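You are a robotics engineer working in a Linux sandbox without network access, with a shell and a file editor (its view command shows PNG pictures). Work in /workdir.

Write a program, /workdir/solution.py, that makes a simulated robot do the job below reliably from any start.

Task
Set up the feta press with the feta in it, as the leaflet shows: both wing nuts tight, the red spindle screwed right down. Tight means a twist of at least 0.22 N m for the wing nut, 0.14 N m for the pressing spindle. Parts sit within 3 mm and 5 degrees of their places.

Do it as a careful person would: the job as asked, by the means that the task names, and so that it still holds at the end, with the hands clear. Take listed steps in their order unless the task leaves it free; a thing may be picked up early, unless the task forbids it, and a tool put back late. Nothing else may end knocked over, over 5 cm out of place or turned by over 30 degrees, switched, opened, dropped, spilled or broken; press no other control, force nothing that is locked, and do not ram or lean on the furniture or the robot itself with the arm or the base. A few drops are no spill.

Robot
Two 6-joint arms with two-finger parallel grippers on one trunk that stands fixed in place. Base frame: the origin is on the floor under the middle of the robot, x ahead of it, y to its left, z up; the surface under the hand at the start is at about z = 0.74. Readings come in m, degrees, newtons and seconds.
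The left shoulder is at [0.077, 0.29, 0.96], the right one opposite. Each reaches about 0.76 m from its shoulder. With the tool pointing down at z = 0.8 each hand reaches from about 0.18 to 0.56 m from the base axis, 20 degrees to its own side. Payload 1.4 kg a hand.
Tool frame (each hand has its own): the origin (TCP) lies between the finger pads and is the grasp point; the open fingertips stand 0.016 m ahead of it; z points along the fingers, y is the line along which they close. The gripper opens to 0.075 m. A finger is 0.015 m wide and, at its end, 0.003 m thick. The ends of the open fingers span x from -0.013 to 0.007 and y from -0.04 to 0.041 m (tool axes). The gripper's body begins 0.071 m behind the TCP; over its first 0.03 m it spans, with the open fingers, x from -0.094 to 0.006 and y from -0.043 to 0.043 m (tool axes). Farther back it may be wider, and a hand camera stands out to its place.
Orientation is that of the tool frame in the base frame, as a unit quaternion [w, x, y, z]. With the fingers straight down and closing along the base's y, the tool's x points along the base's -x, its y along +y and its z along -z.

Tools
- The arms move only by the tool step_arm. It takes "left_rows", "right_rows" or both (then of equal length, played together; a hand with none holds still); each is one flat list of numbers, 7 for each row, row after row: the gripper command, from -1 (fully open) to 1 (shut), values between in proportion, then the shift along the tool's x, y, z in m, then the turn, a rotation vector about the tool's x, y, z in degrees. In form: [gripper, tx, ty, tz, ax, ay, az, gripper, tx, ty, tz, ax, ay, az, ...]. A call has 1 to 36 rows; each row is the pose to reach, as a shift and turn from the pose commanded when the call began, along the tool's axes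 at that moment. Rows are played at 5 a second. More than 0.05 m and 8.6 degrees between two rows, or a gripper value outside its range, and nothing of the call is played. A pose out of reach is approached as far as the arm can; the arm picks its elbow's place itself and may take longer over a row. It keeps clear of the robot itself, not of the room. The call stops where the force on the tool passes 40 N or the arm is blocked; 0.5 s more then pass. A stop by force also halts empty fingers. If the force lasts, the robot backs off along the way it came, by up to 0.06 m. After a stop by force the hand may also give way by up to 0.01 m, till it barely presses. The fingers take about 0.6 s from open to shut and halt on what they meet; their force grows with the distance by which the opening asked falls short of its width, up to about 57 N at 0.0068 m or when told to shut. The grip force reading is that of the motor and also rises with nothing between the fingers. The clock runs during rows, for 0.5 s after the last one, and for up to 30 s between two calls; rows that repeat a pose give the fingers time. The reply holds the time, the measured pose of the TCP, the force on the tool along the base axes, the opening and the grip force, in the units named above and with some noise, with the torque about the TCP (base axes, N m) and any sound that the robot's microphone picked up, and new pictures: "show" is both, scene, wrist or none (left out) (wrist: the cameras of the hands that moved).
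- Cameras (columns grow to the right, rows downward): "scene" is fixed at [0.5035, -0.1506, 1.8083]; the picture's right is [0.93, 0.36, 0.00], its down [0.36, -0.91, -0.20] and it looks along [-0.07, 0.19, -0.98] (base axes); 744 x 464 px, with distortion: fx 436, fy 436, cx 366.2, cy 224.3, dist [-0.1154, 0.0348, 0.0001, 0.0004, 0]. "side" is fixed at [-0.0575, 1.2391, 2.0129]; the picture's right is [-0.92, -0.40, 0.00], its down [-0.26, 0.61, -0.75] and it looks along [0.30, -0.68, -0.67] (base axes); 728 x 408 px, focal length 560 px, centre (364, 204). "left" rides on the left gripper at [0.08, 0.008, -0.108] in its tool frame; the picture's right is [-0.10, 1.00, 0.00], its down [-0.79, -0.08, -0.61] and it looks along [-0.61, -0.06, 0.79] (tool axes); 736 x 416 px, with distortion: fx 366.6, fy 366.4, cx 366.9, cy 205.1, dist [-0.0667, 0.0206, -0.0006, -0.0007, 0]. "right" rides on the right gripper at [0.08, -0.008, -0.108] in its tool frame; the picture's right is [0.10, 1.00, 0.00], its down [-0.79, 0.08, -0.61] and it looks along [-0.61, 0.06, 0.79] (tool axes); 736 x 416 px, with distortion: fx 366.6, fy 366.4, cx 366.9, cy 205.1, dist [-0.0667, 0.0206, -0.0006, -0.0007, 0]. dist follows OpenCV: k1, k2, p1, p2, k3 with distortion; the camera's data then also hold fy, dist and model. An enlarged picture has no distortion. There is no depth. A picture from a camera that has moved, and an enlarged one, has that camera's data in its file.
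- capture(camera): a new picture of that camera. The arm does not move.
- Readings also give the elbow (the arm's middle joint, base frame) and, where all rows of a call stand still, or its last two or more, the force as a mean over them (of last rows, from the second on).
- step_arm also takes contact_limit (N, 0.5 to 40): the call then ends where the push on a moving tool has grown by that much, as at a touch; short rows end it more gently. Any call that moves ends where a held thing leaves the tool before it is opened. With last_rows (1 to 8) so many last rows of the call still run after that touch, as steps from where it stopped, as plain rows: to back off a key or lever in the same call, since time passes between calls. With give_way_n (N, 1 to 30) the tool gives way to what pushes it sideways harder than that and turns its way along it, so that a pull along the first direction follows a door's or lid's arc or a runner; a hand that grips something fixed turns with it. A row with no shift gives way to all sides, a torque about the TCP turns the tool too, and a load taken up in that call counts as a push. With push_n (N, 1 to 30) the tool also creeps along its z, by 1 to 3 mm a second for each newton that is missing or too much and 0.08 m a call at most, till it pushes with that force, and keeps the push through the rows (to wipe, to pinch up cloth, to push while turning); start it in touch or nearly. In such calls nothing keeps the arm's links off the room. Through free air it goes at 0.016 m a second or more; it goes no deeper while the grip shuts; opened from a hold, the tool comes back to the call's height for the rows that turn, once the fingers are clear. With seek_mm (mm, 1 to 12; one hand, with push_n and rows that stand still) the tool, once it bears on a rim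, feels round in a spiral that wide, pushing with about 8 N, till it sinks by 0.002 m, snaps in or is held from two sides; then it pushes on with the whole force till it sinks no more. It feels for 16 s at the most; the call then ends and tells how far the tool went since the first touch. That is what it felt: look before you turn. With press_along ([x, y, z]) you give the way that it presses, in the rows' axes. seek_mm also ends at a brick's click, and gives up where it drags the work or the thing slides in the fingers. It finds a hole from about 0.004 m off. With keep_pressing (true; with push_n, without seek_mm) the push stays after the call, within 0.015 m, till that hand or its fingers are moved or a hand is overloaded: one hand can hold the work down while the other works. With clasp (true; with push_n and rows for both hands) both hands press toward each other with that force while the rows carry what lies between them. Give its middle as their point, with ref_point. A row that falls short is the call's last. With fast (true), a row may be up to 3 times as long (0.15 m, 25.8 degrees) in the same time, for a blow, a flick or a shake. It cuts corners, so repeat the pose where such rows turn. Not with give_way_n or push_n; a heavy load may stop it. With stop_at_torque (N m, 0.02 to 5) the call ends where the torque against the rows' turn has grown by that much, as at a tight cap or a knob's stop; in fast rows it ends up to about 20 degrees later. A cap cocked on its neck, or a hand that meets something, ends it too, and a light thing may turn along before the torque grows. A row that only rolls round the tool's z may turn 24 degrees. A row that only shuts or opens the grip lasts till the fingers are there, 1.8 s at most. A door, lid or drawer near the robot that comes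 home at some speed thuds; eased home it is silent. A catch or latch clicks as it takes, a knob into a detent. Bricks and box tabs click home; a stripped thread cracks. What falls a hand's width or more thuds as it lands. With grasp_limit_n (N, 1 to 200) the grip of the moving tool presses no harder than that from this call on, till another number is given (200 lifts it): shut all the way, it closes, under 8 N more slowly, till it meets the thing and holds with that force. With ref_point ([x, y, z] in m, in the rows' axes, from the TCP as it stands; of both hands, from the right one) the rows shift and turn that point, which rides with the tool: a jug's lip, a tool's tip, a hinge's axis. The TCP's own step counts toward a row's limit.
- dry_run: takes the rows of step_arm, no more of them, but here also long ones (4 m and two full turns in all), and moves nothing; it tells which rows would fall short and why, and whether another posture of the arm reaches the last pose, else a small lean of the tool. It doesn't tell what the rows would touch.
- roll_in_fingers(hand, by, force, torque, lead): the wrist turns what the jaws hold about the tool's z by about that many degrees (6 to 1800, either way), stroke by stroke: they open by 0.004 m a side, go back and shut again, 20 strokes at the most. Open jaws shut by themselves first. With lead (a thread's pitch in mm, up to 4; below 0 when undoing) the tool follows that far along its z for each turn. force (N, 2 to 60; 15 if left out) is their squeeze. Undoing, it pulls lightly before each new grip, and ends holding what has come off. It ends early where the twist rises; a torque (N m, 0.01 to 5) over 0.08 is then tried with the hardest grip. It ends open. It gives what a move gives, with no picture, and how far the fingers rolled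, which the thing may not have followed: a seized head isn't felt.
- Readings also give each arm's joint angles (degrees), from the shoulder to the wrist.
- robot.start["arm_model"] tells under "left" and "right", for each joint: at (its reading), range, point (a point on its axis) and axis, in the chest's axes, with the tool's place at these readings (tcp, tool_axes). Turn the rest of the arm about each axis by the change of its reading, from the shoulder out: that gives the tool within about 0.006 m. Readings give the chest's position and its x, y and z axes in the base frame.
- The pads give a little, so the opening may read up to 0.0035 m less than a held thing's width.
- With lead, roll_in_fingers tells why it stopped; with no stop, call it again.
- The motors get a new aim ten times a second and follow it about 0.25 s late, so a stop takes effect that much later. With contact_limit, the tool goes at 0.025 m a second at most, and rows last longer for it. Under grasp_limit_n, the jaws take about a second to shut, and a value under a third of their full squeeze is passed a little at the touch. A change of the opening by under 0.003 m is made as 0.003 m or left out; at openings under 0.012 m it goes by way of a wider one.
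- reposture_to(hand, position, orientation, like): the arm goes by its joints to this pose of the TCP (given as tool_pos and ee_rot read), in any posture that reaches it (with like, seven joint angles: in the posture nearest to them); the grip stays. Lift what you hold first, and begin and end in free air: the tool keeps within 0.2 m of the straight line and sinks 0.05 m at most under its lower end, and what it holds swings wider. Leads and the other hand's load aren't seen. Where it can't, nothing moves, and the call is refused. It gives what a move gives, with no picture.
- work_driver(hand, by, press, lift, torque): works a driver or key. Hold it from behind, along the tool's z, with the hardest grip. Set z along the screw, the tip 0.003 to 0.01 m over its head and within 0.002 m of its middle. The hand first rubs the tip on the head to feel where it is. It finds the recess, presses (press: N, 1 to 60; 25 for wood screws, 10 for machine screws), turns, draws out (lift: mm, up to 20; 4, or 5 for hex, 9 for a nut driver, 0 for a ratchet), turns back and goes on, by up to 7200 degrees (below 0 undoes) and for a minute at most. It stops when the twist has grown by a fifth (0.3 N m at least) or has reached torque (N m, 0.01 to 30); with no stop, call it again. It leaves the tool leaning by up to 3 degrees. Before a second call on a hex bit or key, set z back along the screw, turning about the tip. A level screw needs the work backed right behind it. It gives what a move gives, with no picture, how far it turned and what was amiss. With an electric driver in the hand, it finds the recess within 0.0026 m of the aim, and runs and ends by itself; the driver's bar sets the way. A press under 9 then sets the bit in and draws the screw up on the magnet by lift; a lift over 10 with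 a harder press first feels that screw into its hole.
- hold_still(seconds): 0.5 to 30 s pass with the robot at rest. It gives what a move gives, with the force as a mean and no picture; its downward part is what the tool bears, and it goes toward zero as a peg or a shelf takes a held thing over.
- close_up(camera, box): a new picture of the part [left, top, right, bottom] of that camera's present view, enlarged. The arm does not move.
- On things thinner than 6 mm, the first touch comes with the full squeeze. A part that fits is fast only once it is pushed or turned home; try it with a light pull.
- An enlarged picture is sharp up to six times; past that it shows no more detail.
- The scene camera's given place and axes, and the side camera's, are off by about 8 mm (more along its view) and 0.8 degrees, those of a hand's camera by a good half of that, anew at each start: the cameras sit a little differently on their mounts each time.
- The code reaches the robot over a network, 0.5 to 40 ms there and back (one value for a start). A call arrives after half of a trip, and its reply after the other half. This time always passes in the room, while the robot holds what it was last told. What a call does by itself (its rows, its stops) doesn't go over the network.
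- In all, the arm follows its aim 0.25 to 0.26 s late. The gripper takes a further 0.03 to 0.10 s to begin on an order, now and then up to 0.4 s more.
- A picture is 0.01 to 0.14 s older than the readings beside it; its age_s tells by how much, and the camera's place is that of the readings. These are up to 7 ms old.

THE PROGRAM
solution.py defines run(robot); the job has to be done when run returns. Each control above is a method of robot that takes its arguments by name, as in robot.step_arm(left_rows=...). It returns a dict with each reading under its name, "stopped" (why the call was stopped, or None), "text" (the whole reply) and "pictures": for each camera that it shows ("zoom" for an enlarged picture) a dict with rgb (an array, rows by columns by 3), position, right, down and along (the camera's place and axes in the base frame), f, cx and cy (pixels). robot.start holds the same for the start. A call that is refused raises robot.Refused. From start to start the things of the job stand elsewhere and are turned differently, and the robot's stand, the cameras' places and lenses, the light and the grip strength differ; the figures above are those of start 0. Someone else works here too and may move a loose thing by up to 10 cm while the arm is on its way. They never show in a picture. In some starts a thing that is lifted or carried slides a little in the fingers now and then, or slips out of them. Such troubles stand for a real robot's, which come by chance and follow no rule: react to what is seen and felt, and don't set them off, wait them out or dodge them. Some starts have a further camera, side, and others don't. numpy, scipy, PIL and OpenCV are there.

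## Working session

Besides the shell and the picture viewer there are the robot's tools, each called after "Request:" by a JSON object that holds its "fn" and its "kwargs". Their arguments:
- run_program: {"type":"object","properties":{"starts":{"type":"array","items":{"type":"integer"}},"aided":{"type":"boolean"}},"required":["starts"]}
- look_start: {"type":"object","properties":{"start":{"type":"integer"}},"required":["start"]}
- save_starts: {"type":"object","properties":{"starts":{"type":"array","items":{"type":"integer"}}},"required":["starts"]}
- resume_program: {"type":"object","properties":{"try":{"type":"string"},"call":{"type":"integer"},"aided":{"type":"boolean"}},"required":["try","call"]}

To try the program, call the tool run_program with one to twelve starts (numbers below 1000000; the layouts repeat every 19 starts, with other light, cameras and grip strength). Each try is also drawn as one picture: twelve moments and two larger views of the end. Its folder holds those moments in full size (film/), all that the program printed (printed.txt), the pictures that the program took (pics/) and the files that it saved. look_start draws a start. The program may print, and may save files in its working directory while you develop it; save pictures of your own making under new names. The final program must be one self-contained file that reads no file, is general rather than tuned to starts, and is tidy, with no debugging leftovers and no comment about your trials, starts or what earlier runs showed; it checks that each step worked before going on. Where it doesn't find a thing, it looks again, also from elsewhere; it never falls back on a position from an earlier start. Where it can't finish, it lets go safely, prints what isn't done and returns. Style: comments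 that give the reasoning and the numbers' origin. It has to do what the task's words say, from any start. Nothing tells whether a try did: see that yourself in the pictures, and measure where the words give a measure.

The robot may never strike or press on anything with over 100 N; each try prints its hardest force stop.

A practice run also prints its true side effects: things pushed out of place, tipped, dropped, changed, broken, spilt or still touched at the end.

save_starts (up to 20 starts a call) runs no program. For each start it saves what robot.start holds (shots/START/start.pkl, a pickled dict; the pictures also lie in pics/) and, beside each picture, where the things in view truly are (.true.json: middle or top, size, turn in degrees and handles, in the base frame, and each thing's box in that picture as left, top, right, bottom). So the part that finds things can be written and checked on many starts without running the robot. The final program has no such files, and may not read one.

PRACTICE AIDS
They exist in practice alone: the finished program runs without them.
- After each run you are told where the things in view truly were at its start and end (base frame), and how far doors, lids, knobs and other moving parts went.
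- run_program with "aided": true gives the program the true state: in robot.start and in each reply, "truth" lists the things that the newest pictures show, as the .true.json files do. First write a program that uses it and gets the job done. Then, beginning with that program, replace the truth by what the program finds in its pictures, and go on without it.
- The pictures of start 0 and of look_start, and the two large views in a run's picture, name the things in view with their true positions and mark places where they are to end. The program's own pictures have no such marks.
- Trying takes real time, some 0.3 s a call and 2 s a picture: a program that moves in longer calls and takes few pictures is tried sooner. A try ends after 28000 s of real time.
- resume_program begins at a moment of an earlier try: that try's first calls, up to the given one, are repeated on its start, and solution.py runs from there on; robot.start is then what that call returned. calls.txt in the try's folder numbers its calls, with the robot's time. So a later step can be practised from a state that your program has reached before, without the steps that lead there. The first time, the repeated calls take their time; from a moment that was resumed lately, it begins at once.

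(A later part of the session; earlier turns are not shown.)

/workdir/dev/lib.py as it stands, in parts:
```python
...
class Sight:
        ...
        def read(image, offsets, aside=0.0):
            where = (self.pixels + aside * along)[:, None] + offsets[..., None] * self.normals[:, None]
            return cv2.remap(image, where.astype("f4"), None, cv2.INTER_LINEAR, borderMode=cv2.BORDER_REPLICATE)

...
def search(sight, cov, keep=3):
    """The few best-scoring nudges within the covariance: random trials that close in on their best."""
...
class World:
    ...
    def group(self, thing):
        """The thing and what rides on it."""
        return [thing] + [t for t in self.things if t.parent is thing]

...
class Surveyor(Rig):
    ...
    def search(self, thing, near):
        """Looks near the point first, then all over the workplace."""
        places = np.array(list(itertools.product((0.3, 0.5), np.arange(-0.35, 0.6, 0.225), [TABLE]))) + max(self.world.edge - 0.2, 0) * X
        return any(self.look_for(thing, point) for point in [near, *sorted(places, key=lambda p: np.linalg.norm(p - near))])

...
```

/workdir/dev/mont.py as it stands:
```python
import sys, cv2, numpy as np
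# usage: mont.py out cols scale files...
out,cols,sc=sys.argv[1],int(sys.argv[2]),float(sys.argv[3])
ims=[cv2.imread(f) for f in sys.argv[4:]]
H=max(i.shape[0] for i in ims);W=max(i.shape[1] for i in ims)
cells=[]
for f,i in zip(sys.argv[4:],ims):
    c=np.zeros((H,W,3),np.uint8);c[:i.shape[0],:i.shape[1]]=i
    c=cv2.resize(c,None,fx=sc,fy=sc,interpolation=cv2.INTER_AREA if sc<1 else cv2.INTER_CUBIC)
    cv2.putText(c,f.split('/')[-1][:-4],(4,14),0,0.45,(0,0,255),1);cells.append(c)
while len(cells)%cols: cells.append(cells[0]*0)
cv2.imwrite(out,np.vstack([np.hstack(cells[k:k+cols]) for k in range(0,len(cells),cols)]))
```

```bash
cd /workdir; dev/lg 041_start128 840 1078 200 | grep -E "leg |aim|STOP|seek|since the first|stroke|TROUBLE|>> " | grep -v line_up | cut -c1-200 | head -90
```

```text
 843 1276.4 leg spindle right grasp [0. 7.8 60.5] z [0.0, -0.87, -0.5] y [1.0, 0.0, 0.0] direct cpu 3.6
 843 1276.4 >> take right spindle 
 857 1292.3 leg spindle right grasp [0.1 6.6 60.6] z [0.0, -0.88, -0.48] y [1.0, 0.0, -0.0] direct cpu 3.3
 857 1292.3 >> hover right 
 859 1300.3 aim [46.8 -47.6 26. -1.1 -0.5 0.3] stray 66.8 infingers [1.5 0. -1.9 -0.1 1.1 0.]
 861 1302.2 aim [-1.8 2.3 24.8 0.6 0.7 0.2] stray 3.0 infingers [1.4 0. -1.7 -0.2 1.1 -0.]
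 866 1306.1 aim [0.1 -0.3 3.9 -0. -0.2 -0.1] stray 0.3 infingers [1.2 0.1 -1.5 -0.4 1. -0.1]
 867 1307.7 step r 2 {'contact_limit': 4} p [391. 144.1 924.4] q [41 43 74 24 52 -41] w46.7 g51 F [-1.2, -0.1, -0.2] M [0.0, -0.02, -0.02] STOP stopped in row 2 (right hand): touch; the commanded pose
 868 1309.0 step r 2 {'contact_limit': 4} p [390. 144.8 924.2] q [41 43 74 24 53 -42] w46.7 g51 F [-0.2, -1.1, 0.3] M [0.0, 0.03, 0.04] STOP stopped in row 2 (right hand): touch; the commanded pose no
 869 1326.1 step r 2 {'seek_mm': 4, 'push_n': 4, 'press_along': [0.8789204580674701, -0.05094170977462564, 0.4742402034788972]} p [391.3 144.6 922.4] q [40 44 73 25 55 -44] w46.7 g51 F [-0.08, -0.79, 
 869 1326.1 text: the right tool went since the first touch: [0.0007, -0.0004, -0.0002]
 870 1326.1 aim [0.3 5.3 -1. 2.7 -0.4 2.9] stray 5.6 infingers [1.2 0.1 -1.5 -0.4 1.1 -0.1]
 876 1330.9 aim [1.3 -0.7 7.7 0.1 -0.2 -0.3] stray 1.5 infingers [1.3 0. -1.5 -0.4 1.1 -0.2]
 881 1335.0 aim [-1.4 -0.5 4.2 0. -0.1 0.] stray 1.6 infingers [1.2 0. -1.4 -0.4 1.1 -0.2]
 884 1337.2 aim [0.3 0.4 7.1 -0. -0.2 0.] stray 0.5 infingers [1.5 -0.1 -1.8 -0.4 1.2 -0.3]
 885 1339.0 step r 2 {'contact_limit': 4} p [389.2 144. 924.5] q [41 43 73 26 53 -41] w46.7 g51 F [-1.8, -1.3, -1.3] M [0.02, 0.01, -0.02] STOP stopped in row 2 (right hand): touch; the commanded pose
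 886 1340.0 step r 2 {'contact_limit': 4} p [388.8 144.4 924.7] q [41 43 73 26 53 -41] w46.7 g51 F [-1.4, -1.1, -0.3] M [0.04, 0.0, -0.02] STOP stopped in row 1 (right hand): touch; the commanded pose
 887 1357.1 step r 2 {'seek_mm': 4, 'push_n': 4, 'press_along': [0.8774734147597452, -0.06983006444452222, 0.47451466625336836]} p [388.4 142.3 923.1] q [41 42 78 20 54 -41] w46.7 g51 F [0.08, -0.83, 
 887 1357.1 text: the right tool went since the first touch: [-0.0008, -0.0015, -0.0003]
 888 1357.1 aim [-0.9 2.1 -0.8 2.6 -0.9 0.7] stray 2.3 infingers [1.4 -0. -1.8 -0.4 1.2 -0.3]
 893 1361.0 aim [2.3 -2. 6.5 -0.7 0.1 -0.5] stray 3.1 infingers [1.5 -0.1 -2.1 -0.3 1.6 -0.2]
 896 1363.3 aim [2.2 -0.5 6.4 0.3 -0.1 -0.5] stray 2.4 infingers [1.4 -0.2 -1.9 -0.1 1.3 -0.2]
 897 1365.2 step r 2 {'contact_limit': 4} p [391.6 147.3 925.3] q [41 44 74 24 53 -41] w46.7 g50 F [0.2, 0.1, 0.8] M [0.02, 0.0, -0.01] STOP stopped in row 2 (right hand): touch; the commanded pose no
 898 1366.4 step r 2 {'contact_limit': 4} p [391.5 147.6 925.8] q [41 43 74 23 53 -41] w46.7 g51 F [-2.1, -1.2, -0.5] M [-0.01, -0.01, 0.03] STOP stopped in row 2 (right hand): touch; the commanded po
 899 1383.5 step r 2 {'seek_mm': 4, 'push_n': 4, 'press_along': [0.887242576359232, -0.04991283933967677, 0.4585949401863092]} p [390.1 148.4 924.] q [41 43 76 19 54 -40] w46.7 g51 F [-0.14, -0.98, 4.
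 899 1383.5 text: the right tool went since the first touch: [0.0006, -0.0004, -0.0001]
 900 1383.5 aim [3.1 7.4 -0.1 3.5 -1.1 0.3] stray 8.0 infingers [1.4 -0.2 -2.1 -0.1 1.4 -0.1]
 906 1388.4 aim [-0.7 0.1 4.4 -0.5 -0.3 -0.2] stray 1.4 infingers [1.9 -0.2 -2.4 -0. 1.7 -0.2]
 909 1390.5 aim [0.3 2.1 7.4 -0.2 -0.2 0.1] stray 2.4 infingers [1.9 -0.3 -2.7 -0. 2.1 -0.3]
 910 1392.3 step r 2 {'contact_limit': 4} p [388.6 149.4 925.1] q [41 44 73 24 54 -41] w46.7 g51 F [-1.5, -0.9, -0.8] M [0.0, 0.01, -0.04] STOP stopped in row 2 (right hand): touch; the commanded pose
 911 1393.3 step r 2 {'contact_limit': 4} p [388.4 148.4 925.5] q [41 44 72 25 54 -41] w46.7 g51 F [-1.8, -1.7, -0.2] M [0.01, 0.02, 0.0] STOP stopped in row 1 (right hand): touch; the commanded pose 
 912 1410.6 step r 2 {'seek_mm': 4, 'push_n': 4, 'press_along': [0.8843554550643282, -0.06947289085873021, 0.46161558307069367]} p [387.3 148.8 923.7] q [42 42 78 18 54 -41] w46.7 g51 F [0.09, -0.81, 
 912 1410.6 text: the right tool went since the first touch: [-0.001, 0.0002, -0.0001]
 913 1410.6 aim [1.7 8.3 -0.3 3.1 -2.8 0.7] stray 8.6 infingers [1.8 -0.3 -2.4 -0. 1.9 -0.3]
 919 1415.5 aim [-3.6 -3.5 1.9 -0.5 0. -0.9] stray 5.1 infingers [2.1 -0.2 -2.6 -0.1 2. -0.3]
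 922 1417.8 aim [-3.1 2.6 8.5 1.3 0.6 0.6] stray 4.1 infingers [0.7 -0.2 -1.4 -0.2 0.8 -0.3]
 927 1421.7 aim [-0.3 -0.2 6.6 0.3 0. -0.3] stray 0.7 infingers [0.6 -0.1 -1.3 -0.2 0.5 -0.2]
 932 1425.7 aim [-2.3 0.2 4.8 0.2 0. 0.2] stray 2.4 infingers [0.3 -0. -0.9 -0.3 0.2 -0.2]
 933 1427.2 step r 2 {'contact_limit': 4} p [386.7 146.4 925.2] q [41 44 72 27 53 -42] w46.7 g51 F [-0.9, 0.0, -0.3] M [0.03, 0.02, -0.01] STOP stopped in row 2 (right hand): touch; the commanded pose
 934 1428.2 step r 2 {'contact_limit': 4} p [387. 145.5 925.2] q [41 44 72 28 53 -43] w46.7 g51 F [-1.4, -0.3, -0.2] M [0.02, 0.02, 0.02] STOP stopped in row 1 (right hand): touch; the commanded pose 
 935 1443.6 step r 2 {'seek_mm': 4, 'push_n': 4, 'press_along': [0.8715407533709196, -0.06426710296309107, 0.4860930514730503]} p [391.8 136.3 921.1] q [40 42 78 20 54 -41] w46.7 g51 F [0.69, -0.18, 3
 935 1443.6 text: the right tool went since the first touch: [0.0065, -0.0113, -0.004]
 936 1443.6 aim [2. -4.1 -1.7 3.7 0. 0.7] stray 8.7 infingers [-0.2 0.1 -1.4 -0.5 -0.1 -0.1]
 942 1448.5 aim [-0.7 -1. 5.8 -0.4 0.1 0.7] stray 1.3 infingers [-0.1 0.5 -1.4 -0.7 -0.2 0.2]
 945 1450.6 aim [-0.8 -1.3 6.5 -0.1 0.4 0.] stray 1.5 infingers [-0. 0.6 -1.5 -0.8 -0.3 0.3]
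 946 1452.2 step r 2 {'contact_limit': 4} p [391.3 143.2 926.1] q [41 42 75 24 50 -40] w46.7 g51 F [-0.6, -0.5, -0.8] M [0.0, -0.02, 0.03] STOP stopped in row 1 (right hand): touch; the commanded pose
 947 1453.2 step r 2 {'contact_limit': 4} p [390.6 143.6 926.3] q [41 42 75 24 51 -40] w46.7 g51 F [-0.7, -0.4, -0.1] M [0.0, -0.01, 0.02] STOP stopped in row 1 (right hand): touch; the commanded pose
 948 1470.3 step r 2 {'seek_mm': 4, 'push_n': 4, 'press_along': [0.867809985733523, -0.06373493566078992, 0.49279172744425975]} p [389.9 144.3 924.1] q [41 42 78 20 52 -39] w46.7 g51 F [-0.1, -0.58, 3
 948 1470.3 text: the right tool went since the first touch: [0.0008, -0.0003, -0.0003]
 949 1470.3 aim [0.3 5.2 1.1 2.8 -0.4 0.8] stray 5.2 infingers [0.1 0.4 -1.6 -0.7 -0.3 0.2]
 950 1471.6 TROUBLE the spindle doesn't find its thread
 950 1471.6 >> recover 
 950 1471.6 >> start_thread spindle 
 950 1471.6 leg spindle right grasp [0.2 6. 59.8] z [-0.01, -0.86, -0.5] y [1.0, -0.01, -0.01] direct cpu 3.1
 950 1471.6 >> hover right 
 952 1477.4 aim [40.3 -46.8 24.2 -2.2 0.6 -0.2] stray 61.8 infingers [0.1 0.5 -1.6 -0.7 -0.4 0.3]
 954 1479.3 aim [-3.5 -0.1 21.8 0.5 0.5 0.5] stray 3.5 infingers [0.1 0.3 -1.6 -0.7 -0.4 0.1]
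 959 1483.1 aim [1.4 1.3 9. 0.1 -0.2 -0.] stray 1.9 infingers [0. 0.2 -1.7 -0.4 -0.5 0.2]
 964 1487.1 aim [0.9 0.3 5.5 0.1 -0.5 -0.4] stray 1.0 infingers [0. 0.2 -1.6 -0.4 -0.5 0.1]
 965 1488.7 step r 2 {'contact_limit': 4} p [392.4 144.6 925.8] q [42 42 75 23 50 -39] w46.7 g51 F [-2.2, -0.9, 0.1] M [0.0, -0.02, 0.01] STOP stopped in row 2 (right hand): touch; the commanded pose 
 966 1489.7 step r 2 {'contact_limit': 4} p [390.7 145. 926.] q [41 42 75 23 50 -40] w46.7 g51 F [-1.1, -1.2, -0.5] M [0.01, -0.01, 0.04] STOP stopped in row 1 (right hand): touch; the commanded pose 
 967 1506.8 step r 2 {'seek_mm': 4, 'push_n': 4, 'press_along': [0.8683636407285779, -0.049846904224363164, 0.4934165315429313]} p [391.1 144.5 924.1] q [41 41 78 19 51 -39] w46.7 g51 F [-0.07, -0.47,
 967 1506.8 text: the right tool went since the first touch: [0.0, -0.0005, -0.0002]
 968 1506.8 aim [0.7 7. 1.2 3.2 -1.2 1.] stray 7.1 infingers [0.3 0. -2. -0.3 -0.4 0.2]
 974 1511.8 aim [0.6 -2. 5. -0.4 -0.4 -0.2] stray 2.2 infingers [0.4 -0.1 -2.1 -0.2 -0.4 0.]
 979 1515.8 aim [-0.9 0.4 6.5 -0.1 0.6 0.2] stray 1.0 infingers [0.3 0.3 -1.9 -0.4 -0.5 0.3]
 980 1517.5 step r 2 {'contact_limit': 4} p [390. 143.9 926.6] q [41 43 74 25 51 -40] w46.7 g51 F [0.7, 0.0, -0.2] M [0.02, 0.05, 0.03] STOP stopped in row 2 (right hand): touch; the commanded pose no
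 981 1518.5 step r 2 {'contact_limit': 4} p [389.4 144.2 925.8] q [41 43 74 25 51 -39] w46.7 g51 F [-1.0, -1.5, -0.5] M [0.02, 0.01, 0.0] STOP stopped in row 1 (right hand): touch; the commanded pose 
 982 1535.8 step r 2 {'seek_mm': 4, 'push_n': 4, 'press_along': [0.867778495531152, -0.07241153800770772, 0.4916472839923445]} p [389.1 145.3 924.] q [41 42 76 22 53 -40] w46.7 g51 F [-0.19, -0.5, 4.0
 982 1535.8 text: the right tool went since the first touch: [0.0006, -0.0004, -0.0003]
 983 1535.8 aim [-1.9 6.4 1. 2.8 0.3 2.1] stray 6.9 infingers [0.4 0.4 -2.1 -0.5 -0.3 0.4]
 989 1540.7 aim [2.4 -0.7 8.9 0.2 -0.1 -0.4] stray 2.6 infingers [0.2 0.1 -2.3 -0.2 -0.6 0.3]
 993 1543.8 aim [1. -0.5 6.3 0.1 0. -0.3] stray 1.3 infingers [0.2 0.3 -2.4 -0.3 -0.6 0.5]
 994 1545.5 step r 2 {'contact_limit': 4} p [391. 144.4 926.2] q [42 43 74 25 50 -40] w46.7 g51 F [-0.6, -0.1, -0.9] M [-0.02, 0.01, 0.04] STOP stopped in row 1 (right hand): touch; the commanded pose
 995 1546.5 step r 2 {'contact_limit': 4} p [390.4 144.6 926.2] q [42 43 74 25 50 -40] w46.7 g51 F [-0.9, -1.2, -0.2] M [0.01, 0.01, 0.0] STOP stopped in row 1 (right hand): touch; the commanded pose 
 996 1563.6 step r 2 {'seek_mm': 4, 'push_n': 4, 'press_along': [0.8637976708152149, -0.062278202629079904, 0.4999750087469386]} p [389.2 145.4 924.3] q [41 41 78 19 51 -40] w46.7 g51 F [0.11, -0.26, 
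 996 1563.6 text: the right tool went since the first touch: [0.0005, -0.0009, -0.0003]
 997 1563.6 aim [1.2 6.2 1.5 3.4 -1.5 1.] stray 6.4 infingers [0.4 -0.2 -2.6 -0. -0.6 0.1]
1003 1568.5 aim [-1.9 0.8 6.3 -0.2 0.7 -0.2] stray 2.1 infingers [0.4 0.3 -2.6 -0.2 -0.7 0.5]
1007 1571.7 aim [-0.5 2.7 7.5 0.1 0. 0.2] stray 2.8 infingers [0.3 0.2 -2.6 -0.2 -0.7 0.4]
1008 1573.4 step r 2 {'contact_limit': 4} p [390.6 146.6 926.] q [42 43 74 24 50 -40] w46.7 g51 F [-1.5, -1.4, -0.4] M [0.02, -0.04, 0.02] STOP stopped in row 2 (right hand): touch; the commanded pose
1009 1574.4 step r 2 {'contact_limit': 4} p [390.1 146.9 927.1] q [42 43 74 25 50 -40] w46.7 g50 F [-0.9, -2.0, -0.8] M [0.05, 0.02, -0.01] STOP stopped in row 1 (right hand): touch; the commanded pos
1010 1591.5 step r 2 {'seek_mm': 4, 'push_n': 4, 'press_along': [0.8637129332869187, -0.054997379171818295, 0.5009743078812905]} p [390.9 146.2 924.3] q [41 42 77 19 52 -39] w46.7 g51 F [-0.02, -0.4, 
1010 1591.5 text: the right tool went since the first touch: [0.0003, -0.0008, -0.0004]
1011 1591.5 aim [0.9 6.9 1.6 3.5 -0.8 0.4] stray 7.1 infingers [0.6 -0.2 -2.9 0.1 -0.7 0.3]
1017 1596.3 aim [-2.4 -1.7 4.7 -0.2 0.1 -0.2] stray 3.0 infingers [0.5 0. -2.9 -0. -0.7 0.3]
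1022 1600.3 aim [-4.5 -0.3 4.7 0. 0.4 0.3] stray 4.5 infingers [0.4 0.1 -2.8 -0.1 -0.8 0.3]
1027 1604.2 aim [0.2 -0.8 7.1 -0.1 -0.1 -0.1] stray 0.9 infingers [0.4 0.2 -2.8 -0.2 -0.8 0.4]
1032 1608.1 aim [-0.8 1.5 10. 0.1 -0.1 0.] stray 1.7 infingers [0.4 0.2 -2.7 -0.2 -0.8 0.4]
1033 1609.8 step r 2 {'contact_limit': 4} p [389.7 145.6 925.9] q [42 43 74 25 50 -40] w46.7 g51 F [-1.0, -1.1, -0.7] M [-0.02, 0.0, 0.03] STOP stopped in row 1 (right hand): touch; the commanded pose
```

```bash
cd /workdir; cat > /tmp/sp.py <<'EOF'
import glob,re,sys
import numpy as np
for f in sorted(glob.glob('/workdir/runs/03[6-9]*/log.txt')+glob.glob('/workdir/runs/04*/log.txt')):
    L=open(f).read().split('\n')
    i=[k for k,l in enumerate(L) if 'CHECKPOINT spindle' in l]
    if not i: continue
    out=[];aim=None;q=None;state=0
    for l in L[i[0]:]:
        if '>> screw_down' in l: out.append('SCREW'); break
        if 'leg spindle' in l:
            z=eval(re.search(r' z (\[.*?\])',l).group(1)); lean=np.degrees(np.arccos(-z[2])); s='%s%.0f%s'%(l.split()[4][0],lean,'' if 'direct' in l else 'v')
            if not out or out[-1]!=s: out.append(s)
        if '  aim ' in l:
            aim=[float(v) for v in re.search(r'aim \[(.*?)\]',l).group(1).split()]
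            if state: out.append('>(%.1f %.1f %.1f)'%tuple(aim[:3])); state=0
        if "{'contact_limit': 4}" in l and not state and aim and 'w4' in l:
            q=re.search(r' q \[(.*?)\]',l).group(1).split(); out.append('| q%s,%s (%.1f %.1f)'%(q[4],q[5],aim[0],aim[1])); state=1
        if 'seek_mm' in l: out.append('S')
        if '### stroke' in l: out.append('stroke')
    print(f.split('/')[-2],' '.join(out)[:520])
EOF
python3 /tmp/sp.py
```

```text
037_start78 r90v r89v l60 l59 | q59,-89 (0.1 0.3) >(-0.8 0.3 -4.7) stroke SCREW
037_start80 r90v r89v l60 | q61,-93 (0.2 0.0) >(0.3 0.0 -4.5) stroke SCREW
037_start83 r105v r106v l60 l59 | q58,-97 (0.5 -0.7) >(-2.1 -0.4 -4.4) stroke SCREW
037_start84 r105v l60 l59 | q57,-90 (-0.4 -0.2) >(0.2 2.0 -2.2) stroke SCREW
037_start85 r90v r109v r60 | q51,-41 (0.5 -0.2) >(1.3 1.0 -3.0) stroke SCREW
037_start87 r105v r106v r60 r58 | q57,-74 (0.7 -0.6) >(0.9 0.3 -4.4) stroke SCREW
037_start89 r90v r91v l90v l91v l60 l59 | q54,-63 (0.3 -0.5) >(-1.9 -0.6 -3.9) stroke SCREW
037_start90 r105v r60 r61 | q53,-45 (0.6 -1.0) >(0.2 -0.5 -4.5) stroke SCREW
037_start92 r90v r88v l45 l44 | q44,-73 (0.3 -0.4) >(-1.1 -1.2 -3.8) stroke SCREW
038_start100 r30 r32 | q25,-46 (-0.1 -0.5) S >(1.7 -3.4 -1.9) stroke SCREW
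038_start101 r45 r46 | q37,-51 (-0.2 0.6) S >(0.6 -4.5 -1.7) stroke SCREW
038_start105 r90v r89v r60 r62 | q60,-62 (-0.6 0.0) >(-1.6 1.7 -2.4) stroke SCREW
038_start107 r90v r88v l45 l44 | q43,-73 (0.5 -0.7) >(0.7 0.5 -3.8) stroke SCREW
038_start110 l45 l46 | q45,-81 (-0.7 0.1) S >(-2.0 -1.3 -3.2) stroke SCREW
038_start94 r105v r106v l60 l58 | q61,-75 (1.2 -0.4) S >(3.4 0.1 -1.7) stroke SCREW
038_start95 r30 r45 r46 | q42,-63 (0.1 0.8) >(1.5 -2.7 -2.6) stroke SCREW
038_start96 r30 r32 | q22,-36 (0.6 -0.1) S >(-0.1 -2.9 -3.1) stroke SCREW
038_start98 l45 l46 | q43,-75 (0.1 0.4) S >(-2.3 -1.6 -4.1) stroke SCREW
040_start111 r90v l60 l55 | q51,-74 (0.2 -0.3) S >(-0.8 -0.3 -3.9) stroke SCREW
040_start114 r45 r46 | q33,-44 (-0.3 0.3) S >(3.5 4.6 -0.3) | q33,-43 (0.2 1.2) S >(0.3 -2.4 -3.2) stroke SCREW
040_start115 r30 r32 | q25,-40 (0.2 0.1) S >(-0.8 -2.8 -2.6) | q26,-41 (0.3 -0.9) S >(-0.8 -3.9 -1.5) | q30,-45 (1.4 -0.9) S >(4.4 1.3 0.3) | q30,-45 (0.3 2.7) S >(1.1 1.6 0.6) | q30,-45 (-1.6 0.9) S >(-1.1 -2.7 -2.4) | q29,-42 (0.0 -2.2) S >(-1.4 -2.9 -2.2) r38 | q37,-58 (0.6 -0.0) S >(1.1 2.7 0.2) | q37,-59 (-0.3 0.2) S >(-0.7 -1.8 -2.6) | q38,-59 (0.9 0.2) S >(-0.2 -2.1 -2.7) | q39,-64 (-1.1 2.1) S >(-1.5 12.8 0.8) | q39,-64 (-2.9 -0.6) S >(-0.6 -0.5 -3.1) stroke SCREW
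040_start117 l45 l46 | q42,-75 (0.2 0.4) S >(-3.4 -2.1 -3.5) stroke SCREW
040_start120 r45 r47 | q40,-52 (0.1 0.5) S >(1.4 -1.7 -3.5) stroke SCREW
040_start123 r90v r88v l30 | q29,-85 (1.0 0.4) >(0.4 2.1 -5.1) stroke SCREW
040_start125 r105v r106v r60 r59 | q57,-71 (0.2 0.2) >(-0.2 -1.4 -4.4) stroke SCREW
040_start127 r90v r92v l60 l59 | q54,-61 (0.1 -0.8) >(-1.3 -0.4 -4.1) stroke SCREW
041_start128 r105v r60 r61 | q52,-41 (0.1 -0.3) S >(0.3 5.3 -1.0) | q53,-41 (0.3 0.4) S >(-0.9 2.1 -0.8) | q53,-41 (2.2 -0.5) S >(3.1 7.4 -0.1) | q54,-41 (0.3 2.1) S >(1.7 8.3 -0.3) | q53,-42 (-2.3 0.2) S >(2.0 -4.1 -1.7) | q50,-40 (-0.8 -1.3) S >(0.3 5.2 1.1) r60 | q50,-39 (0.9 0.3) S >(0.7 7.0 1.2) | q51,-40 (-0.9 0.4) S >(-1.9 6.4 1.0) | q50,-40 (1.0 -0.5) S >(1.2 6.2 1.5) | q50,-40 (-0.5 2.7) S >(0.9 6.9 1.6) | q50,-40 (-0.8 1.5) S >(-3.4 6.3 1.6) | q50,-40 (-0.2 -2.4) S >(2.1 -9.2 -1.0) r59 l30 SCREW
041_start132 r105v r104v r60 r61 | q58,-70 (-0.4 0.3) >(0.3 -0.6 -4.6) stroke SCREW
041_start135 r90v r89v l45 l44 | q39,-83 (-0.3 -0.1) >(-0.0 -0.3 -4.2) stroke SCREW
041_start137 r90v r89v l60 l62v l60 l56 | q53,-74 (-0.4 0.1) >(-2.4 -1.5 -3.7) stroke SCREW
041_start138 r30 r31 | q25,-52 (0.5 0.7) S >(2.0 -1.1 -3.6) stroke SCREW
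041_start140 r105v r106v r60 r58 | q47,-39 (1.9 1.5) S >(1.5 -6.5 -2.3) r59 SCREW
041_start141 r105v r107v l60 l63v l45 | q43,-82 (1.1 -0.5) >(-0.6 -0.2 -3.4) stroke SCREW
041_start143 r90v r91v r60 r57 | q53,-57 (0.7 0.3) S >(-0.8 2.3 -4.2) stroke SCREW
041_start145 r90v r91v l60 l61 | q61,-85 (0.3 0.2) S >(-0.2 1.2 -4.1) stroke SCREW
```

```bash
cd /workdir; dev/lg 041_start129 310 625 210 | grep -E "leg |TROUBLE|STOP|>> (take|release|shed|find|search|set_down)|see nut scene|taken|stroke" | cut -c1-210 | head -80
```

```text
 311 403.8 leg nut right grasp [0. 12. 16.5] z [0.0, -1.0, -0.0] y [-1.0, -0.0, -0.0] via [299.6 -14.3 760.5] cpu 13.4
 311 403.8 >> take right nut 
 315 427.3 TROUBLE the nut lies otherwise than planned
 315 427.3 leg nut right grasp [3.6 11. 13.4] z [-0.3, -0.92, 0.26] y [-0.95, 0.31, -0.0] via [334.3 -78.1 760.5] cpu 11.9
 315 427.3 >> take right nut 
 326 448.2 step r 2 {'contact_limit': 3} p [279.1 -142.6 772.3] q [19 30 126 32 13 62] w55.0 g0 F [0.8, 0.8, 1.8] M [-0.05, 0.03, 0.02] STOP stopped in row 1 (right hand): touch; the commanded pose now lies on 
 327 449.1 step r 2 {'contact_limit': 3} p [278.6 -142.8 772.3] q [19 30 126 32 13 62] w55.0 g0 F [1.3, 0.0, 0.0] M [-0.02, 0.02, 0.03] STOP stopped in row 2 (right hand): touch; the commanded pose now lies on 
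 331 452.3 taken [-0.5 0.1 0.2 0. -0.3 0.1]
 331 452.3 leg nut right grasp [3.9 11.4 13.7] z [-0.3, -0.92, 0.26] y [-0.95, 0.31, 0.0] via [302. -128. 760.5] cpu 12.7
 334 470.3 >> set_down right 
 336 472.5 >> release right 
 340 474.6 leg nut right grasp [3.6 11. 13.4] z [-0.3, -0.92, 0.26] y [-0.95, 0.31, -0.0] via [293.5 -123.9 760.5] cpu 12.7
 340 474.6 >> take right nut 
 352 497.6 step r 2 {'contact_limit': 3} p [291.7 -139.7 772.3] q [40 42 103 51 -4 -16] w54.5 g0 F [0.2, -0.2, 0.6] M [0.0, 0.02, 0.04] STOP stopped in row 2 (right hand): touch; the commanded pose now lies on 
 353 498.5 step r 2 {'contact_limit': 3} p [291.1 -140.5 772.4] q [40 42 103 51 -4 -16] w54.5 g0 F [1.3, 0.9, 1.0] M [-0.01, -0.04, -0.05] STOP stopped in row 2 (right hand): touch; the commanded pose now lies 
 357 501.1 taken [-0.1 0.1 -1. -0.1 0.2 0.5]
 357 501.1 leg nut right grasp [3.5 10. 13.7] z [-0.3, -0.92, 0.26] y [-0.95, 0.31, 0.01] via [284.3 -128.7 760.5] cpu 15.5
 360 519.6 >> set_down right 
 362 522.0 step r 2 {'contact_limit': 3} p [286.5 -143.5 778.2] q [42 45 99 61 0 -50] w40.3 g10 F [0.7, 0.3, 1.5] M [0.01, -0.06, 0.0] STOP stopped in row 2 (right hand): touch; the commanded pose now lies on t
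 362 522.0 >> release right 
 366 523.6 leg nut right grasp [2.9 9.1 23.8] z [-0.25, -0.75, -0.61] y [0.95, -0.31, 0.0] via [354.8 -56.6 755.4] cpu 5.6
 366 523.6 >> take right nut 
 379 545.3 step r 2 {'contact_limit': 3} p [281.6 -154.5 773.] q [3 30 149 0 38 96] w54.2 g0 F [-0.5, -1.3, -1.4] M [0.02, 0.04, -0.03] STOP stopped in row 1 (right hand): touch; the commanded pose now lies on 
 380 546.3 step r 2 {'contact_limit': 3} p [281.4 -154.1 772.8] q [3 30 149 0 38 96] w54.2 g0 F [0.8, 0.0, 0.0] M [0.02, 0.04, -0.01] STOP stopped in row 2 (right hand): touch; the commanded pose now lies on th
 384 548.9 taken [-0.7 0.3 0.5 -0.5 -0.5 0.3]
 384 548.9 leg nut right grasp [3.1 9.7 23.7] z [-0.25, -0.75, -0.62] y [0.95, -0.31, -0.01] via [328.8 -52.6 755.4] cpu 4.2
 385 561.1 step r 31 p [325. -52.1 805.2] q [44 19 130 3 5 -25] w11.3 g0 F [-0.11, -0.09, 0.16] M [0.0, 0.0, 0.04] STOP stopped in row 30 (right hand): the held thing left the tool; the commanded pose is now th
 385 561.1 TROUBLE the nut has slipped
 385 561.1 >> shed right
 388 565.7 >> find_again nut 
 388 565.7 >> take_stock nut
 399 572.5 see nut scene f1477 True [0.79 0.99 n228] [0.79 0.99 n228] d [0.1 0.2 -0. 0. 0. -0.]
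 399 572.5 see nut scene f1477 True [0.80 0.98 n221] [0.80 0.97 n222] d [-0. 0. -0. -0. -0. -0.2]
 399 572.5 leg nut left grasp [0. 0. 19.] z [0.0, 0.0, -1.0] y [0.0, 1.0, 0.0] direct cpu 0.3
 399 572.5 >> take left nut 
 414 592.3 taken [0.5 -0.4 -0.8 1.1 0.1 -0.5]
 414 592.3 leg nut left grasp [0.4 0.1 18.2] z [0.0, 0.02, -1.0] y [0.01, 1.0, 0.02] direct cpu 0.4
 424 602.9 step l 2 {'contact_limit': 4} p [311.6 182.3 889.2] q [-16 10 116 56 0 -64] w15.8 g50 F [-1.5, 0.7, 0.1] M [-0.06, -0.14, 0.03] STOP stopped in row 2 (left hand): touch; the commanded pose now lies o
 425 603.8 step l 2 {'contact_limit': 4} p [311.7 182.3 889.3] q [-16 10 116 56 -1 -64] w15.8 g50 F [-1.3, 0.5, 0.9] M [-0.03, -0.05, 0.02] STOP stopped in row 1 (left hand): touch; the commanded pose now lies 
 428 611.6 ### stroke roll -64..112 lean 1 z 17.5 False
 446 637.7 ### stroke roll -42..111 lean 1 z 19.7 False
 453 653.0 ### stroke roll -62..113 lean 1 z 20.3 False
 460 667.8 ### stroke roll -60..114 lean 1 z 20.2 False
 467 682.7 ### stroke roll -59..116 lean 1 z 19.8 False
 474 697.5 ### stroke roll -58..111 lean 1 z 21.7 False
 481 712.7 ### stroke roll -62..112 lean 1 z 20.3 False
 488 727.9 ### stroke roll -61..114 lean 0 z 21.2 False
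 495 743.0 ### stroke roll -60..115 lean 1 z 19.9 False
 503 758.7 ### stroke roll -58..110 lean 1 z 20.4 False
 510 773.5 ### stroke roll -63..112 lean 0 z 20.3 False
 517 788.6 ### stroke roll -61..113 lean 1 z 20.8 False
 524 798.9 step l 33 {'stop_at_torque': 0.33} p [311.3 181.8 885.3] q [-21 14 111 56 -1 -27] w14.9 g54 F [0.3, 0.6, 0.3] M [-0.16, 0.05, 0.01] STOP stopped in row 7 (left hand): the torque grew by the amount as
 524 798.9 ### stroke roll -60..-27 lean 0 z 20.3 True
 531 805.8 step l 28 {'stop_at_torque': 0.33} p [311.2 182.4 885.6] q [-21 14 111 56 -1 -23] w14.9 g54 F [1.4, 0.5, 1.5] M [-0.14, 0.05, -0.12] STOP stopped in row 4 (left hand): the torque grew by the amount a
 531 805.8 ### stroke roll -35..-23 lean 1 z 20.7 True
 535 807.9 leg nut left grasp [1.9 5.7 26.9] z [-0.15, -0.48, -0.87] y [0.95, -0.31, 0.0] direct cpu 0.4
 535 807.9 >> take left nut 
 553 826.0 taken [1.3 -0. 0.4 0.2 0.5 -0.3]
 553 826.0 leg nut left grasp [1.5 5.1 27.8] z [-0.15, -0.48, -0.86] y [0.95, -0.31, 0.01] direct cpu 0.3
 554 828.3 step l 13 p [373.3 -161.9 814.6] q [-58 59 55 44 19 -43] w0.0 g38 F [0.6, -0.4, -0.1] M [-0.02, -0.02, 0.0] STOP stopped in row 2 (left hand): the held thing left the tool; the commanded pose is now 
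 554 828.3 TROUBLE the nut has slipped
 554 828.3 >> shed left
 557 832.9 >> find_again nut 
 557 832.9 >> take_stock nut
 569 842.4 see nut scene f1477 True [0.62 0.71 n167] [0.73 0.94 n165] d [-3.2 -4. -0.3 10.8 -10.3 -1.8]
 569 842.4 leg nut right grasp [-2.9 9.1 23.8] z [0.25, -0.75, -0.61] y [-0.95, -0.31, -0.0] via [300.6 -54.4 755.5] cpu 4.0
 569 842.4 >> take right nut 
 583 864.0 step r 2 {'contact_limit': 3} p [363.3 -175.4 771.3] q [35 27 127 18 -38 74] w54.7 g0 F [0.6, 0.5, 1.8] M [0.05, -0.04, 0.03] STOP stopped in row 1 (right hand): touch; the commanded pose now lies on
 584 864.9 step r 2 {'contact_limit': 3} p [363.4 -175.3 771.1] q [34 27 127 18 -38 74] w54.7 g0 F [-0.8, -0.3, 1.0] M [0.05, -0.05, 0.04] STOP stopped in row 2 (right hand): touch; the commanded pose now lies 
 588 868.1 taken [1.1 0.1 -0.4 -0.7 1. 0.5]
 588 868.1 leg nut right grasp [-3. 9.1 22.9] z [0.25, -0.74, -0.62] y [-0.95, -0.32, -0.0] via [387.2 -38.8 755.4] cpu 3.7
 589 878.4 step r 36 p [373.3 -122.9 808.] q [48 30 119 19 -30 -47] w18.0 g0 F [-0.6, 0.9, -0.2] M [0.01, 0.01, 0.0] STOP stopped in row 25 (right hand): the held thing left the tool; the commanded pose is now 
 589 878.4 TROUBLE the nut has slipped
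 589 878.4 >> shed right
 592 883.0 >> find_again nut 
 592 883.0 >> take_stock nut
 603 890.1 see nut scene f1477 True [0.70 1.00 n211] [0.81 1.00 n159] d [-0.8 -0.6 -0.6 -6.5 9. -0.4]
 606 910.5 TROUBLE the nut can't be brought to its place from where it seems to be
 606 910.5 >> find_again nut 
 606 910.5 >> take_stock nut
```

```bash
cd /workdir; dev/lg 041_start129 535 556 230 | grep -v -E "steer miss|route rows"| cut -c1-230 | tail -32;  dev/lg 041_start129 589 622 230 | grep -v -E "steer miss|route rows"| cut -c1-200 | head -40; ls runs/041_start129/ov | tail -12
```

```text
 535 807.9 leg nut left grasp [1.9 5.7 26.9] z [-0.15, -0.48, -0.87] y [0.95, -0.31, 0.0] direct cpu 0.4
 535 807.9 >> take left nut 
 536 813.0 step l 17 p [349.7 -171.5 850.4] q [-61 56 54 49 19 -43] w60.0 g0 F [-0.3, -1.0, 0.6] M [0.02, 0.0, 0.05] 
 537 813.0 see spindle left f366 True [0.79 0.97 n190] d [2.9 2.7 1.3 0. -0.2 0.5]
 537 813.0 see nut left f366 True [0.75 1.00 n221] [0.76 1.00 n221] d [0.8 -0.5 0. -0. 0.1 0.]
 538 813.0 see nut left f1405 True [0.75 1.00 n221] d [-0.2 -0.1 0.4 -0.1 0.1 -0.]
 539 814.4 step l 1 {'grasp_limit_n': 200} p [347.7 -173.3 849.4] q [-61 56 53 49 19 -43] w55.0 g0 F [-0.59, 1.14, 0.2] M [-0.02, -0.01, 0.01] 
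 540 815.6 step l 3 p [354.8 -173.4 801.8] q [-61 59 58 41 19 -43] w55.0 g0 F [-1.4, 1.6, -0.5] M [0.03, -0.02, 0.01] 
 541 816.5 step l 2 p [354.2 -175.2 801.] q [-61 60 57 41 19 -42] w55.0 g0 F [-2.1, 1.8, 0.6] M [0.0, 0.02, -0.01] 
 542 816.5 see nut left f366 True [0.77 0.97 n222] [0.77 0.97 n222] d [-1.5 -1.5 0.1 -0. 0. -0.1]
 543 816.5 see nut left f1339 True [0.71 0.95 n222] d [-0.7 0.2 0.5 -0. 0. -0.2]
 544 817.8 step l 2 p [355.2 -175.1 796.4] q [-61 60 57 40 19 -42] w55.0 g0 F [0.1, 1.4, -0.5] M [0.02, 0.01, 0.03] 
 545 819.4 step l 2 {'contact_limit': 5} p [364.6 -179.8 778.4] q [-60 64 54 39 18 -41] w55.0 g0 F [-2.0, 2.8, 0.3] M [-0.01, 0.0, 0.04] 
 546 820.3 step l 2 p [364.8 -180.8 779.1] q [-60 64 54 39 19 -41] w55.0 g0 F [0.3, -0.7, 0.5] M [0.01, -0.01, -0.02] 
 547 821.2 step l 2 p [363.7 -178.2 775.8] q [-60 64 55 39 19 -41] w55.0 g0 F [1.3, -2.4, 0.1] M [0.01, 0.0, -0.03] 
 548 822.2 step l 2 p [365.1 -179.8 780.] q [-60 64 54 39 19 -41] w55.0 g0 F [-0.4, 0.1, 0.5] M [0.0, 0.0, -0.01] 
 549 823.9 step l 1 {'grasp_limit_n': 7} p [365.5 -179.6 780.8] q [-60 64 54 39 19 -41] w40.3 g7 F [-0.48, 0.71, -0.22] M [-0.02, 0.04, 0.0] 
 550 825.1 step l 1 {'grasp_limit_n': 60} p [365.1 -179.8 780.9] q [-60 64 54 39 19 -41] w39.6 g50 F [-0.03, -0.32, 0.06] M [-0.02, 0.0, 0.02] 
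 551 826.0 step l 2 p [364.7 -177.9 805.2] q [-60 62 52 43 19 -41] w39.6 g49 F [-0.7, 0.2, -0.6] M [0.01, 0.0, -0.02] 
 552 826.0 see nut left f366 True [0.77 0.99 n204] [0.77 0.98 n203] d [0.1 0. 0.7 0.1 0.4 0.1]
 553 826.0 see nut left f1268 True [0.75 0.96 n206] d [-0.4 0.1 0.2 -0.3 0. 0.1]
 553 826.0 taken [1.3 -0. 0.4 0.2 0.5 -0.3]
 553 826.0 leg nut left grasp [1.5 5.1 27.8] z [-0.15, -0.48, -0.86] y [0.95, -0.31, 0.01] direct cpu 0.3
 553 826.0 >> hover left 
 554 828.3 step l 13 p [373.3 -161.9 814.6] q [-58 59 55 44 19 -43] w0.0 g38 F [0.6, -0.4, -0.1] M [-0.02, -0.02, 0.0] STOP stopped in row 2 (left hand): the held thing left the tool; the commanded pose is now the measured one
 554 828.3 !! hover the nut has slipped
 554 828.3 !! start_thread the nut has slipped
 554 828.3 TROUBLE the nut has slipped
 554 828.3 >> recover 
 554 828.3 >> shed left
 555 830.8 hold l 0 {'seconds': 2} p [373.4 -161.9 814.7] q [-58 59 55 44 19 -43] w0.0 g38 F [-0.01, -0.34, -0.06] M [0.0, 0.03, 0.03] 
 556 832.0 step l 1 p [373.4 -162. 814.9] q [-58 59 55 44 19 -43] w74.9 g0 F [-0.36, 0.73, -0.12] M [-0.01, 0.01, 0.02] 
 589 878.4 step r 36 p [373.3 -122.9 808.] q [48 30 119 19 -30 -47] w18.0 g0 F [-0.6, 0.9, -0.2] M [0.01, 0.01, 0.0] STOP stopped in row 25 (right hand): the held thing left the tool; the commanded po
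 589 878.4 !! hover the nut has slipped
 589 878.4 !! start_thread the nut has slipped
 589 878.4 TROUBLE the nut has slipped
 589 878.4 >> recover 
 589 878.4 >> shed right
 590 880.9 hold l 0 {'seconds': 2} p [95.5 553.8 1001.6] q [81 6 94 80 0 1] w74.9 g0 F [-0.09, -0.17, 0.02] M [0.02, -0.01, 0.0] 
 591 882.0 step r 1 p [373.4 -122.8 808.1] q [48 30 119 19 -30 -47] w74.9 g0 F [0.31, -0.11, 0.11] M [0.03, 0.01, -0.03] 
 592 883.0 step r 2 p [353.2 -114.5 840.3] q [51 24 118 27 -31 -44] w74.9 g0 F [0.0, 0.8, -0.3] M [-0.02, 0.01, 0.01] 
 592 883.0 >> find_again nut 
 592 883.0 >> take_stock nut
 593 890.1 step r 33 p [95.4 -555.8 1001.9] q [-81 5 94 80 0 -1] w74.9 g0 F [-0.2, -0.03, -0.84] M [-0.02, 0.05, 0.03] 
 603 890.1 see base scene f1477 True [0.62 1.00 n443] [0.64 0.98 n441] d [0. 0. 0.1 0. 0.1 0.]
 603 890.1 see green board scene f1477 True [0.84 0.96 n253] [0.84 0.97 n253] d [0. 0.1 0.1 -0. -0. -0.]
 603 890.1 see spindle scene f1477 True [0.82 0.98 n186] [0.82 0.98 n186] d [0. 0. -0. 0. -0. -0.]
 603 890.1 see nut scene f1477 True [0.70 1.00 n211] [0.81 1.00 n159] d [-0.8 -0.6 -0.6 -6.5 9. -0.4]
 603 890.1 >> start_thread nut 
 604 910.5 step r 26 p [379.4 -146.3 867.7] q [27 32 90 59 -1 -3] w74.9 g0 F [-0.4, 0.5, 0.2] M [0.0, 0.03, 0.02] 
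 605 910.5 see spindle right f366 True [0.79 1.00 n125] d [-0.3 -0.7 -0.7 -0. 0.1 -0.]
 605 910.5 see nut right f366 True [0.72 1.00 n179] [0.73 1.00 n178] d [1.7 0.9 -1.7 -11.1 -1.1 3.2]
 606 910.5 see nut right f1444 True [0.77 1.00 n178] d [-0.5 -0.7 0.8 0.9 -1.3 0.1]
 606 910.5 !! start_thread the nut can't be brought to its place from where it seems to be
 606 910.5 TROUBLE the nut can't be brought to its place from where it seems to be
 606 910.5 >> recover 
 606 910.5 >> find_again nut 
 606 910.5 >> take_stock nut
 607 928.7 step r 28 p [98. -557.7 1001.4] q [-81 6 94 80 0 -1] w74.9 g0 F [-0.19, -0.83, 0.18] M [0.01, -0.02, 0.01] 
 617 928.7 see base scene f1477 True [0.62 1.00 n444] [0.64 0.98 n441] d [0. 0. 0.1 0. 0.1 0.]
 617 928.7 see green board scene f1477 True [0.84 0.96 n253] [0.84 0.97 n253] d [0. 0. 0.1 -0. -0. -0.]
 617 928.7 see spindle scene f1477 True [0.81 0.98 n186] [0.82 0.98 n186] d [0. 0. -0. 0. -0. -0.]
 618 935.4 step r 25 p [324.9 -176.2 953.] q [26 15 94 72 0 -4] w74.9 g0 F [-1.03, -0.4, -0.22] M [0.0, 0.01, 0.0] 
 619 935.4 see green board right f366 True [0.82 0.96 n117] d [-0.5 -1.6 -0.8 -0.3 0.3 0.1]
 619 935.4 see nut right f366 True [0.56 0.90 n184] [0.72 1.00 n178] d [-1.9 -2.7 -1.3 -16. 4.4 4.5]
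 619 935.4 >> start_thread nut 
 620 950.2 step r 6 p [378.7 -146.1 865.1] q [27 33 89 59 -1 -4] w74.9 g0 F [-0.3, 0.0, 0.4] M [0.0, 0.02, -0.01] 
 621 950.2 see nut right f366 True [0.71 1.00 n178] [0.72 1.00 n178] d [-0.4 1. -2.6 -1.7 0.3 0.9]
 622 950.2 see nut right f1445 True [0.79 0.99 n178] d [-0.6 -0.6 1.8 0.8 0.6 -0.5]
 622 950.2 !! start_thread the nut can't be brought to its place from where it seems to be
 622 950.2 TROUBLE the nut can't be brought to its place from where it seems to be
 622 950.2 >> recover 
0663_nut.jpg
0665_nut.jpg
0679_nut.jpg
0693_nut.jpg
0707_nut.jpg
0709_nut.jpg
0723_nut.jpg
0737_nut.jpg
0751_nut.jpg
0753_nut.jpg
0767_nut.jpg
0781_nut.jpg
```

```bash
cd /workdir/runs/041_start129; ls pics | grep -E "^(605|606|619|622)_" ; python3 ../../dev/mont.py /tmp/m.png 2 1 ov/0605_nut.jpg pics/606_zoom.png ov/0619_nut.jpg pics/622_zoom.png
```

```text
619_zoom.json
619_zoom.png[ WARN:0@0.023] global loadsave.cpp:275 findDecoder imread_('pics/606_zoom.png'): can't open/read file: check file path/integrity
[ WARN:0@0.027] global loadsave.cpp:275 findDecoder imread_('pics/622_zoom.png'): can't open/read file: check file path/integrity
Traceback (most recent call last):
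  File "/workdir/runs/041_start129/../../dev/mont.py", line 5, in <module>
    H=max(i.shape[0] for i in ims);W=max(i.shape[1] for i in ims)
  File "/workdir/runs/041_start129/../../dev/mont.py", line 5, in <genexpr>
    H=max(i.shape[0] for i in ims);W=max(i.shape[1] for i in ims)
          ^^^^^^^
AttributeError: 'NoneType' object has no attribute 'shape'
```

View /tmp/m.png

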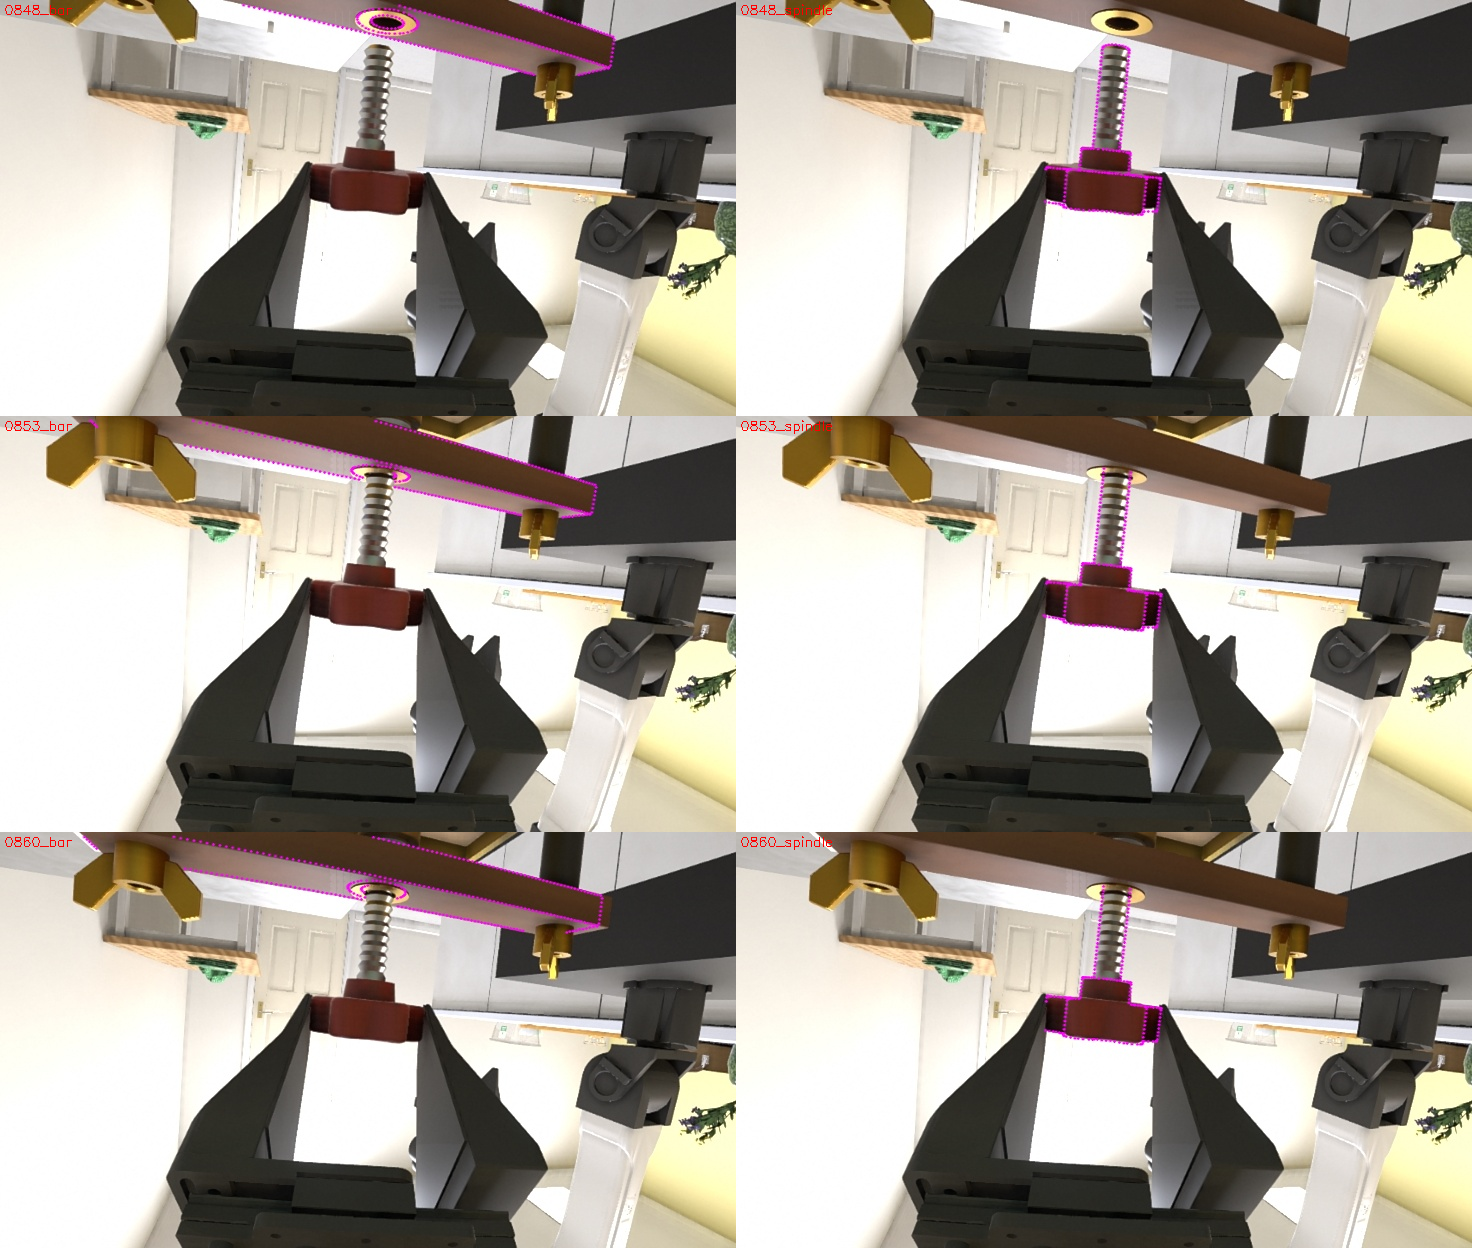

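```bash
cd /workdir/runs/041_start129; ls pics | tail -8; python3 ../../dev/mont.py /tmp/m2.png 2 1 ov/0605_nut.jpg ov/0619_nut.jpg
```

```text
826_zoom.json
826_zoom.png
827_zoom.json
827_zoom.png
829_right.json
829_right.png
830_zoom.json
830_zoom.png
```

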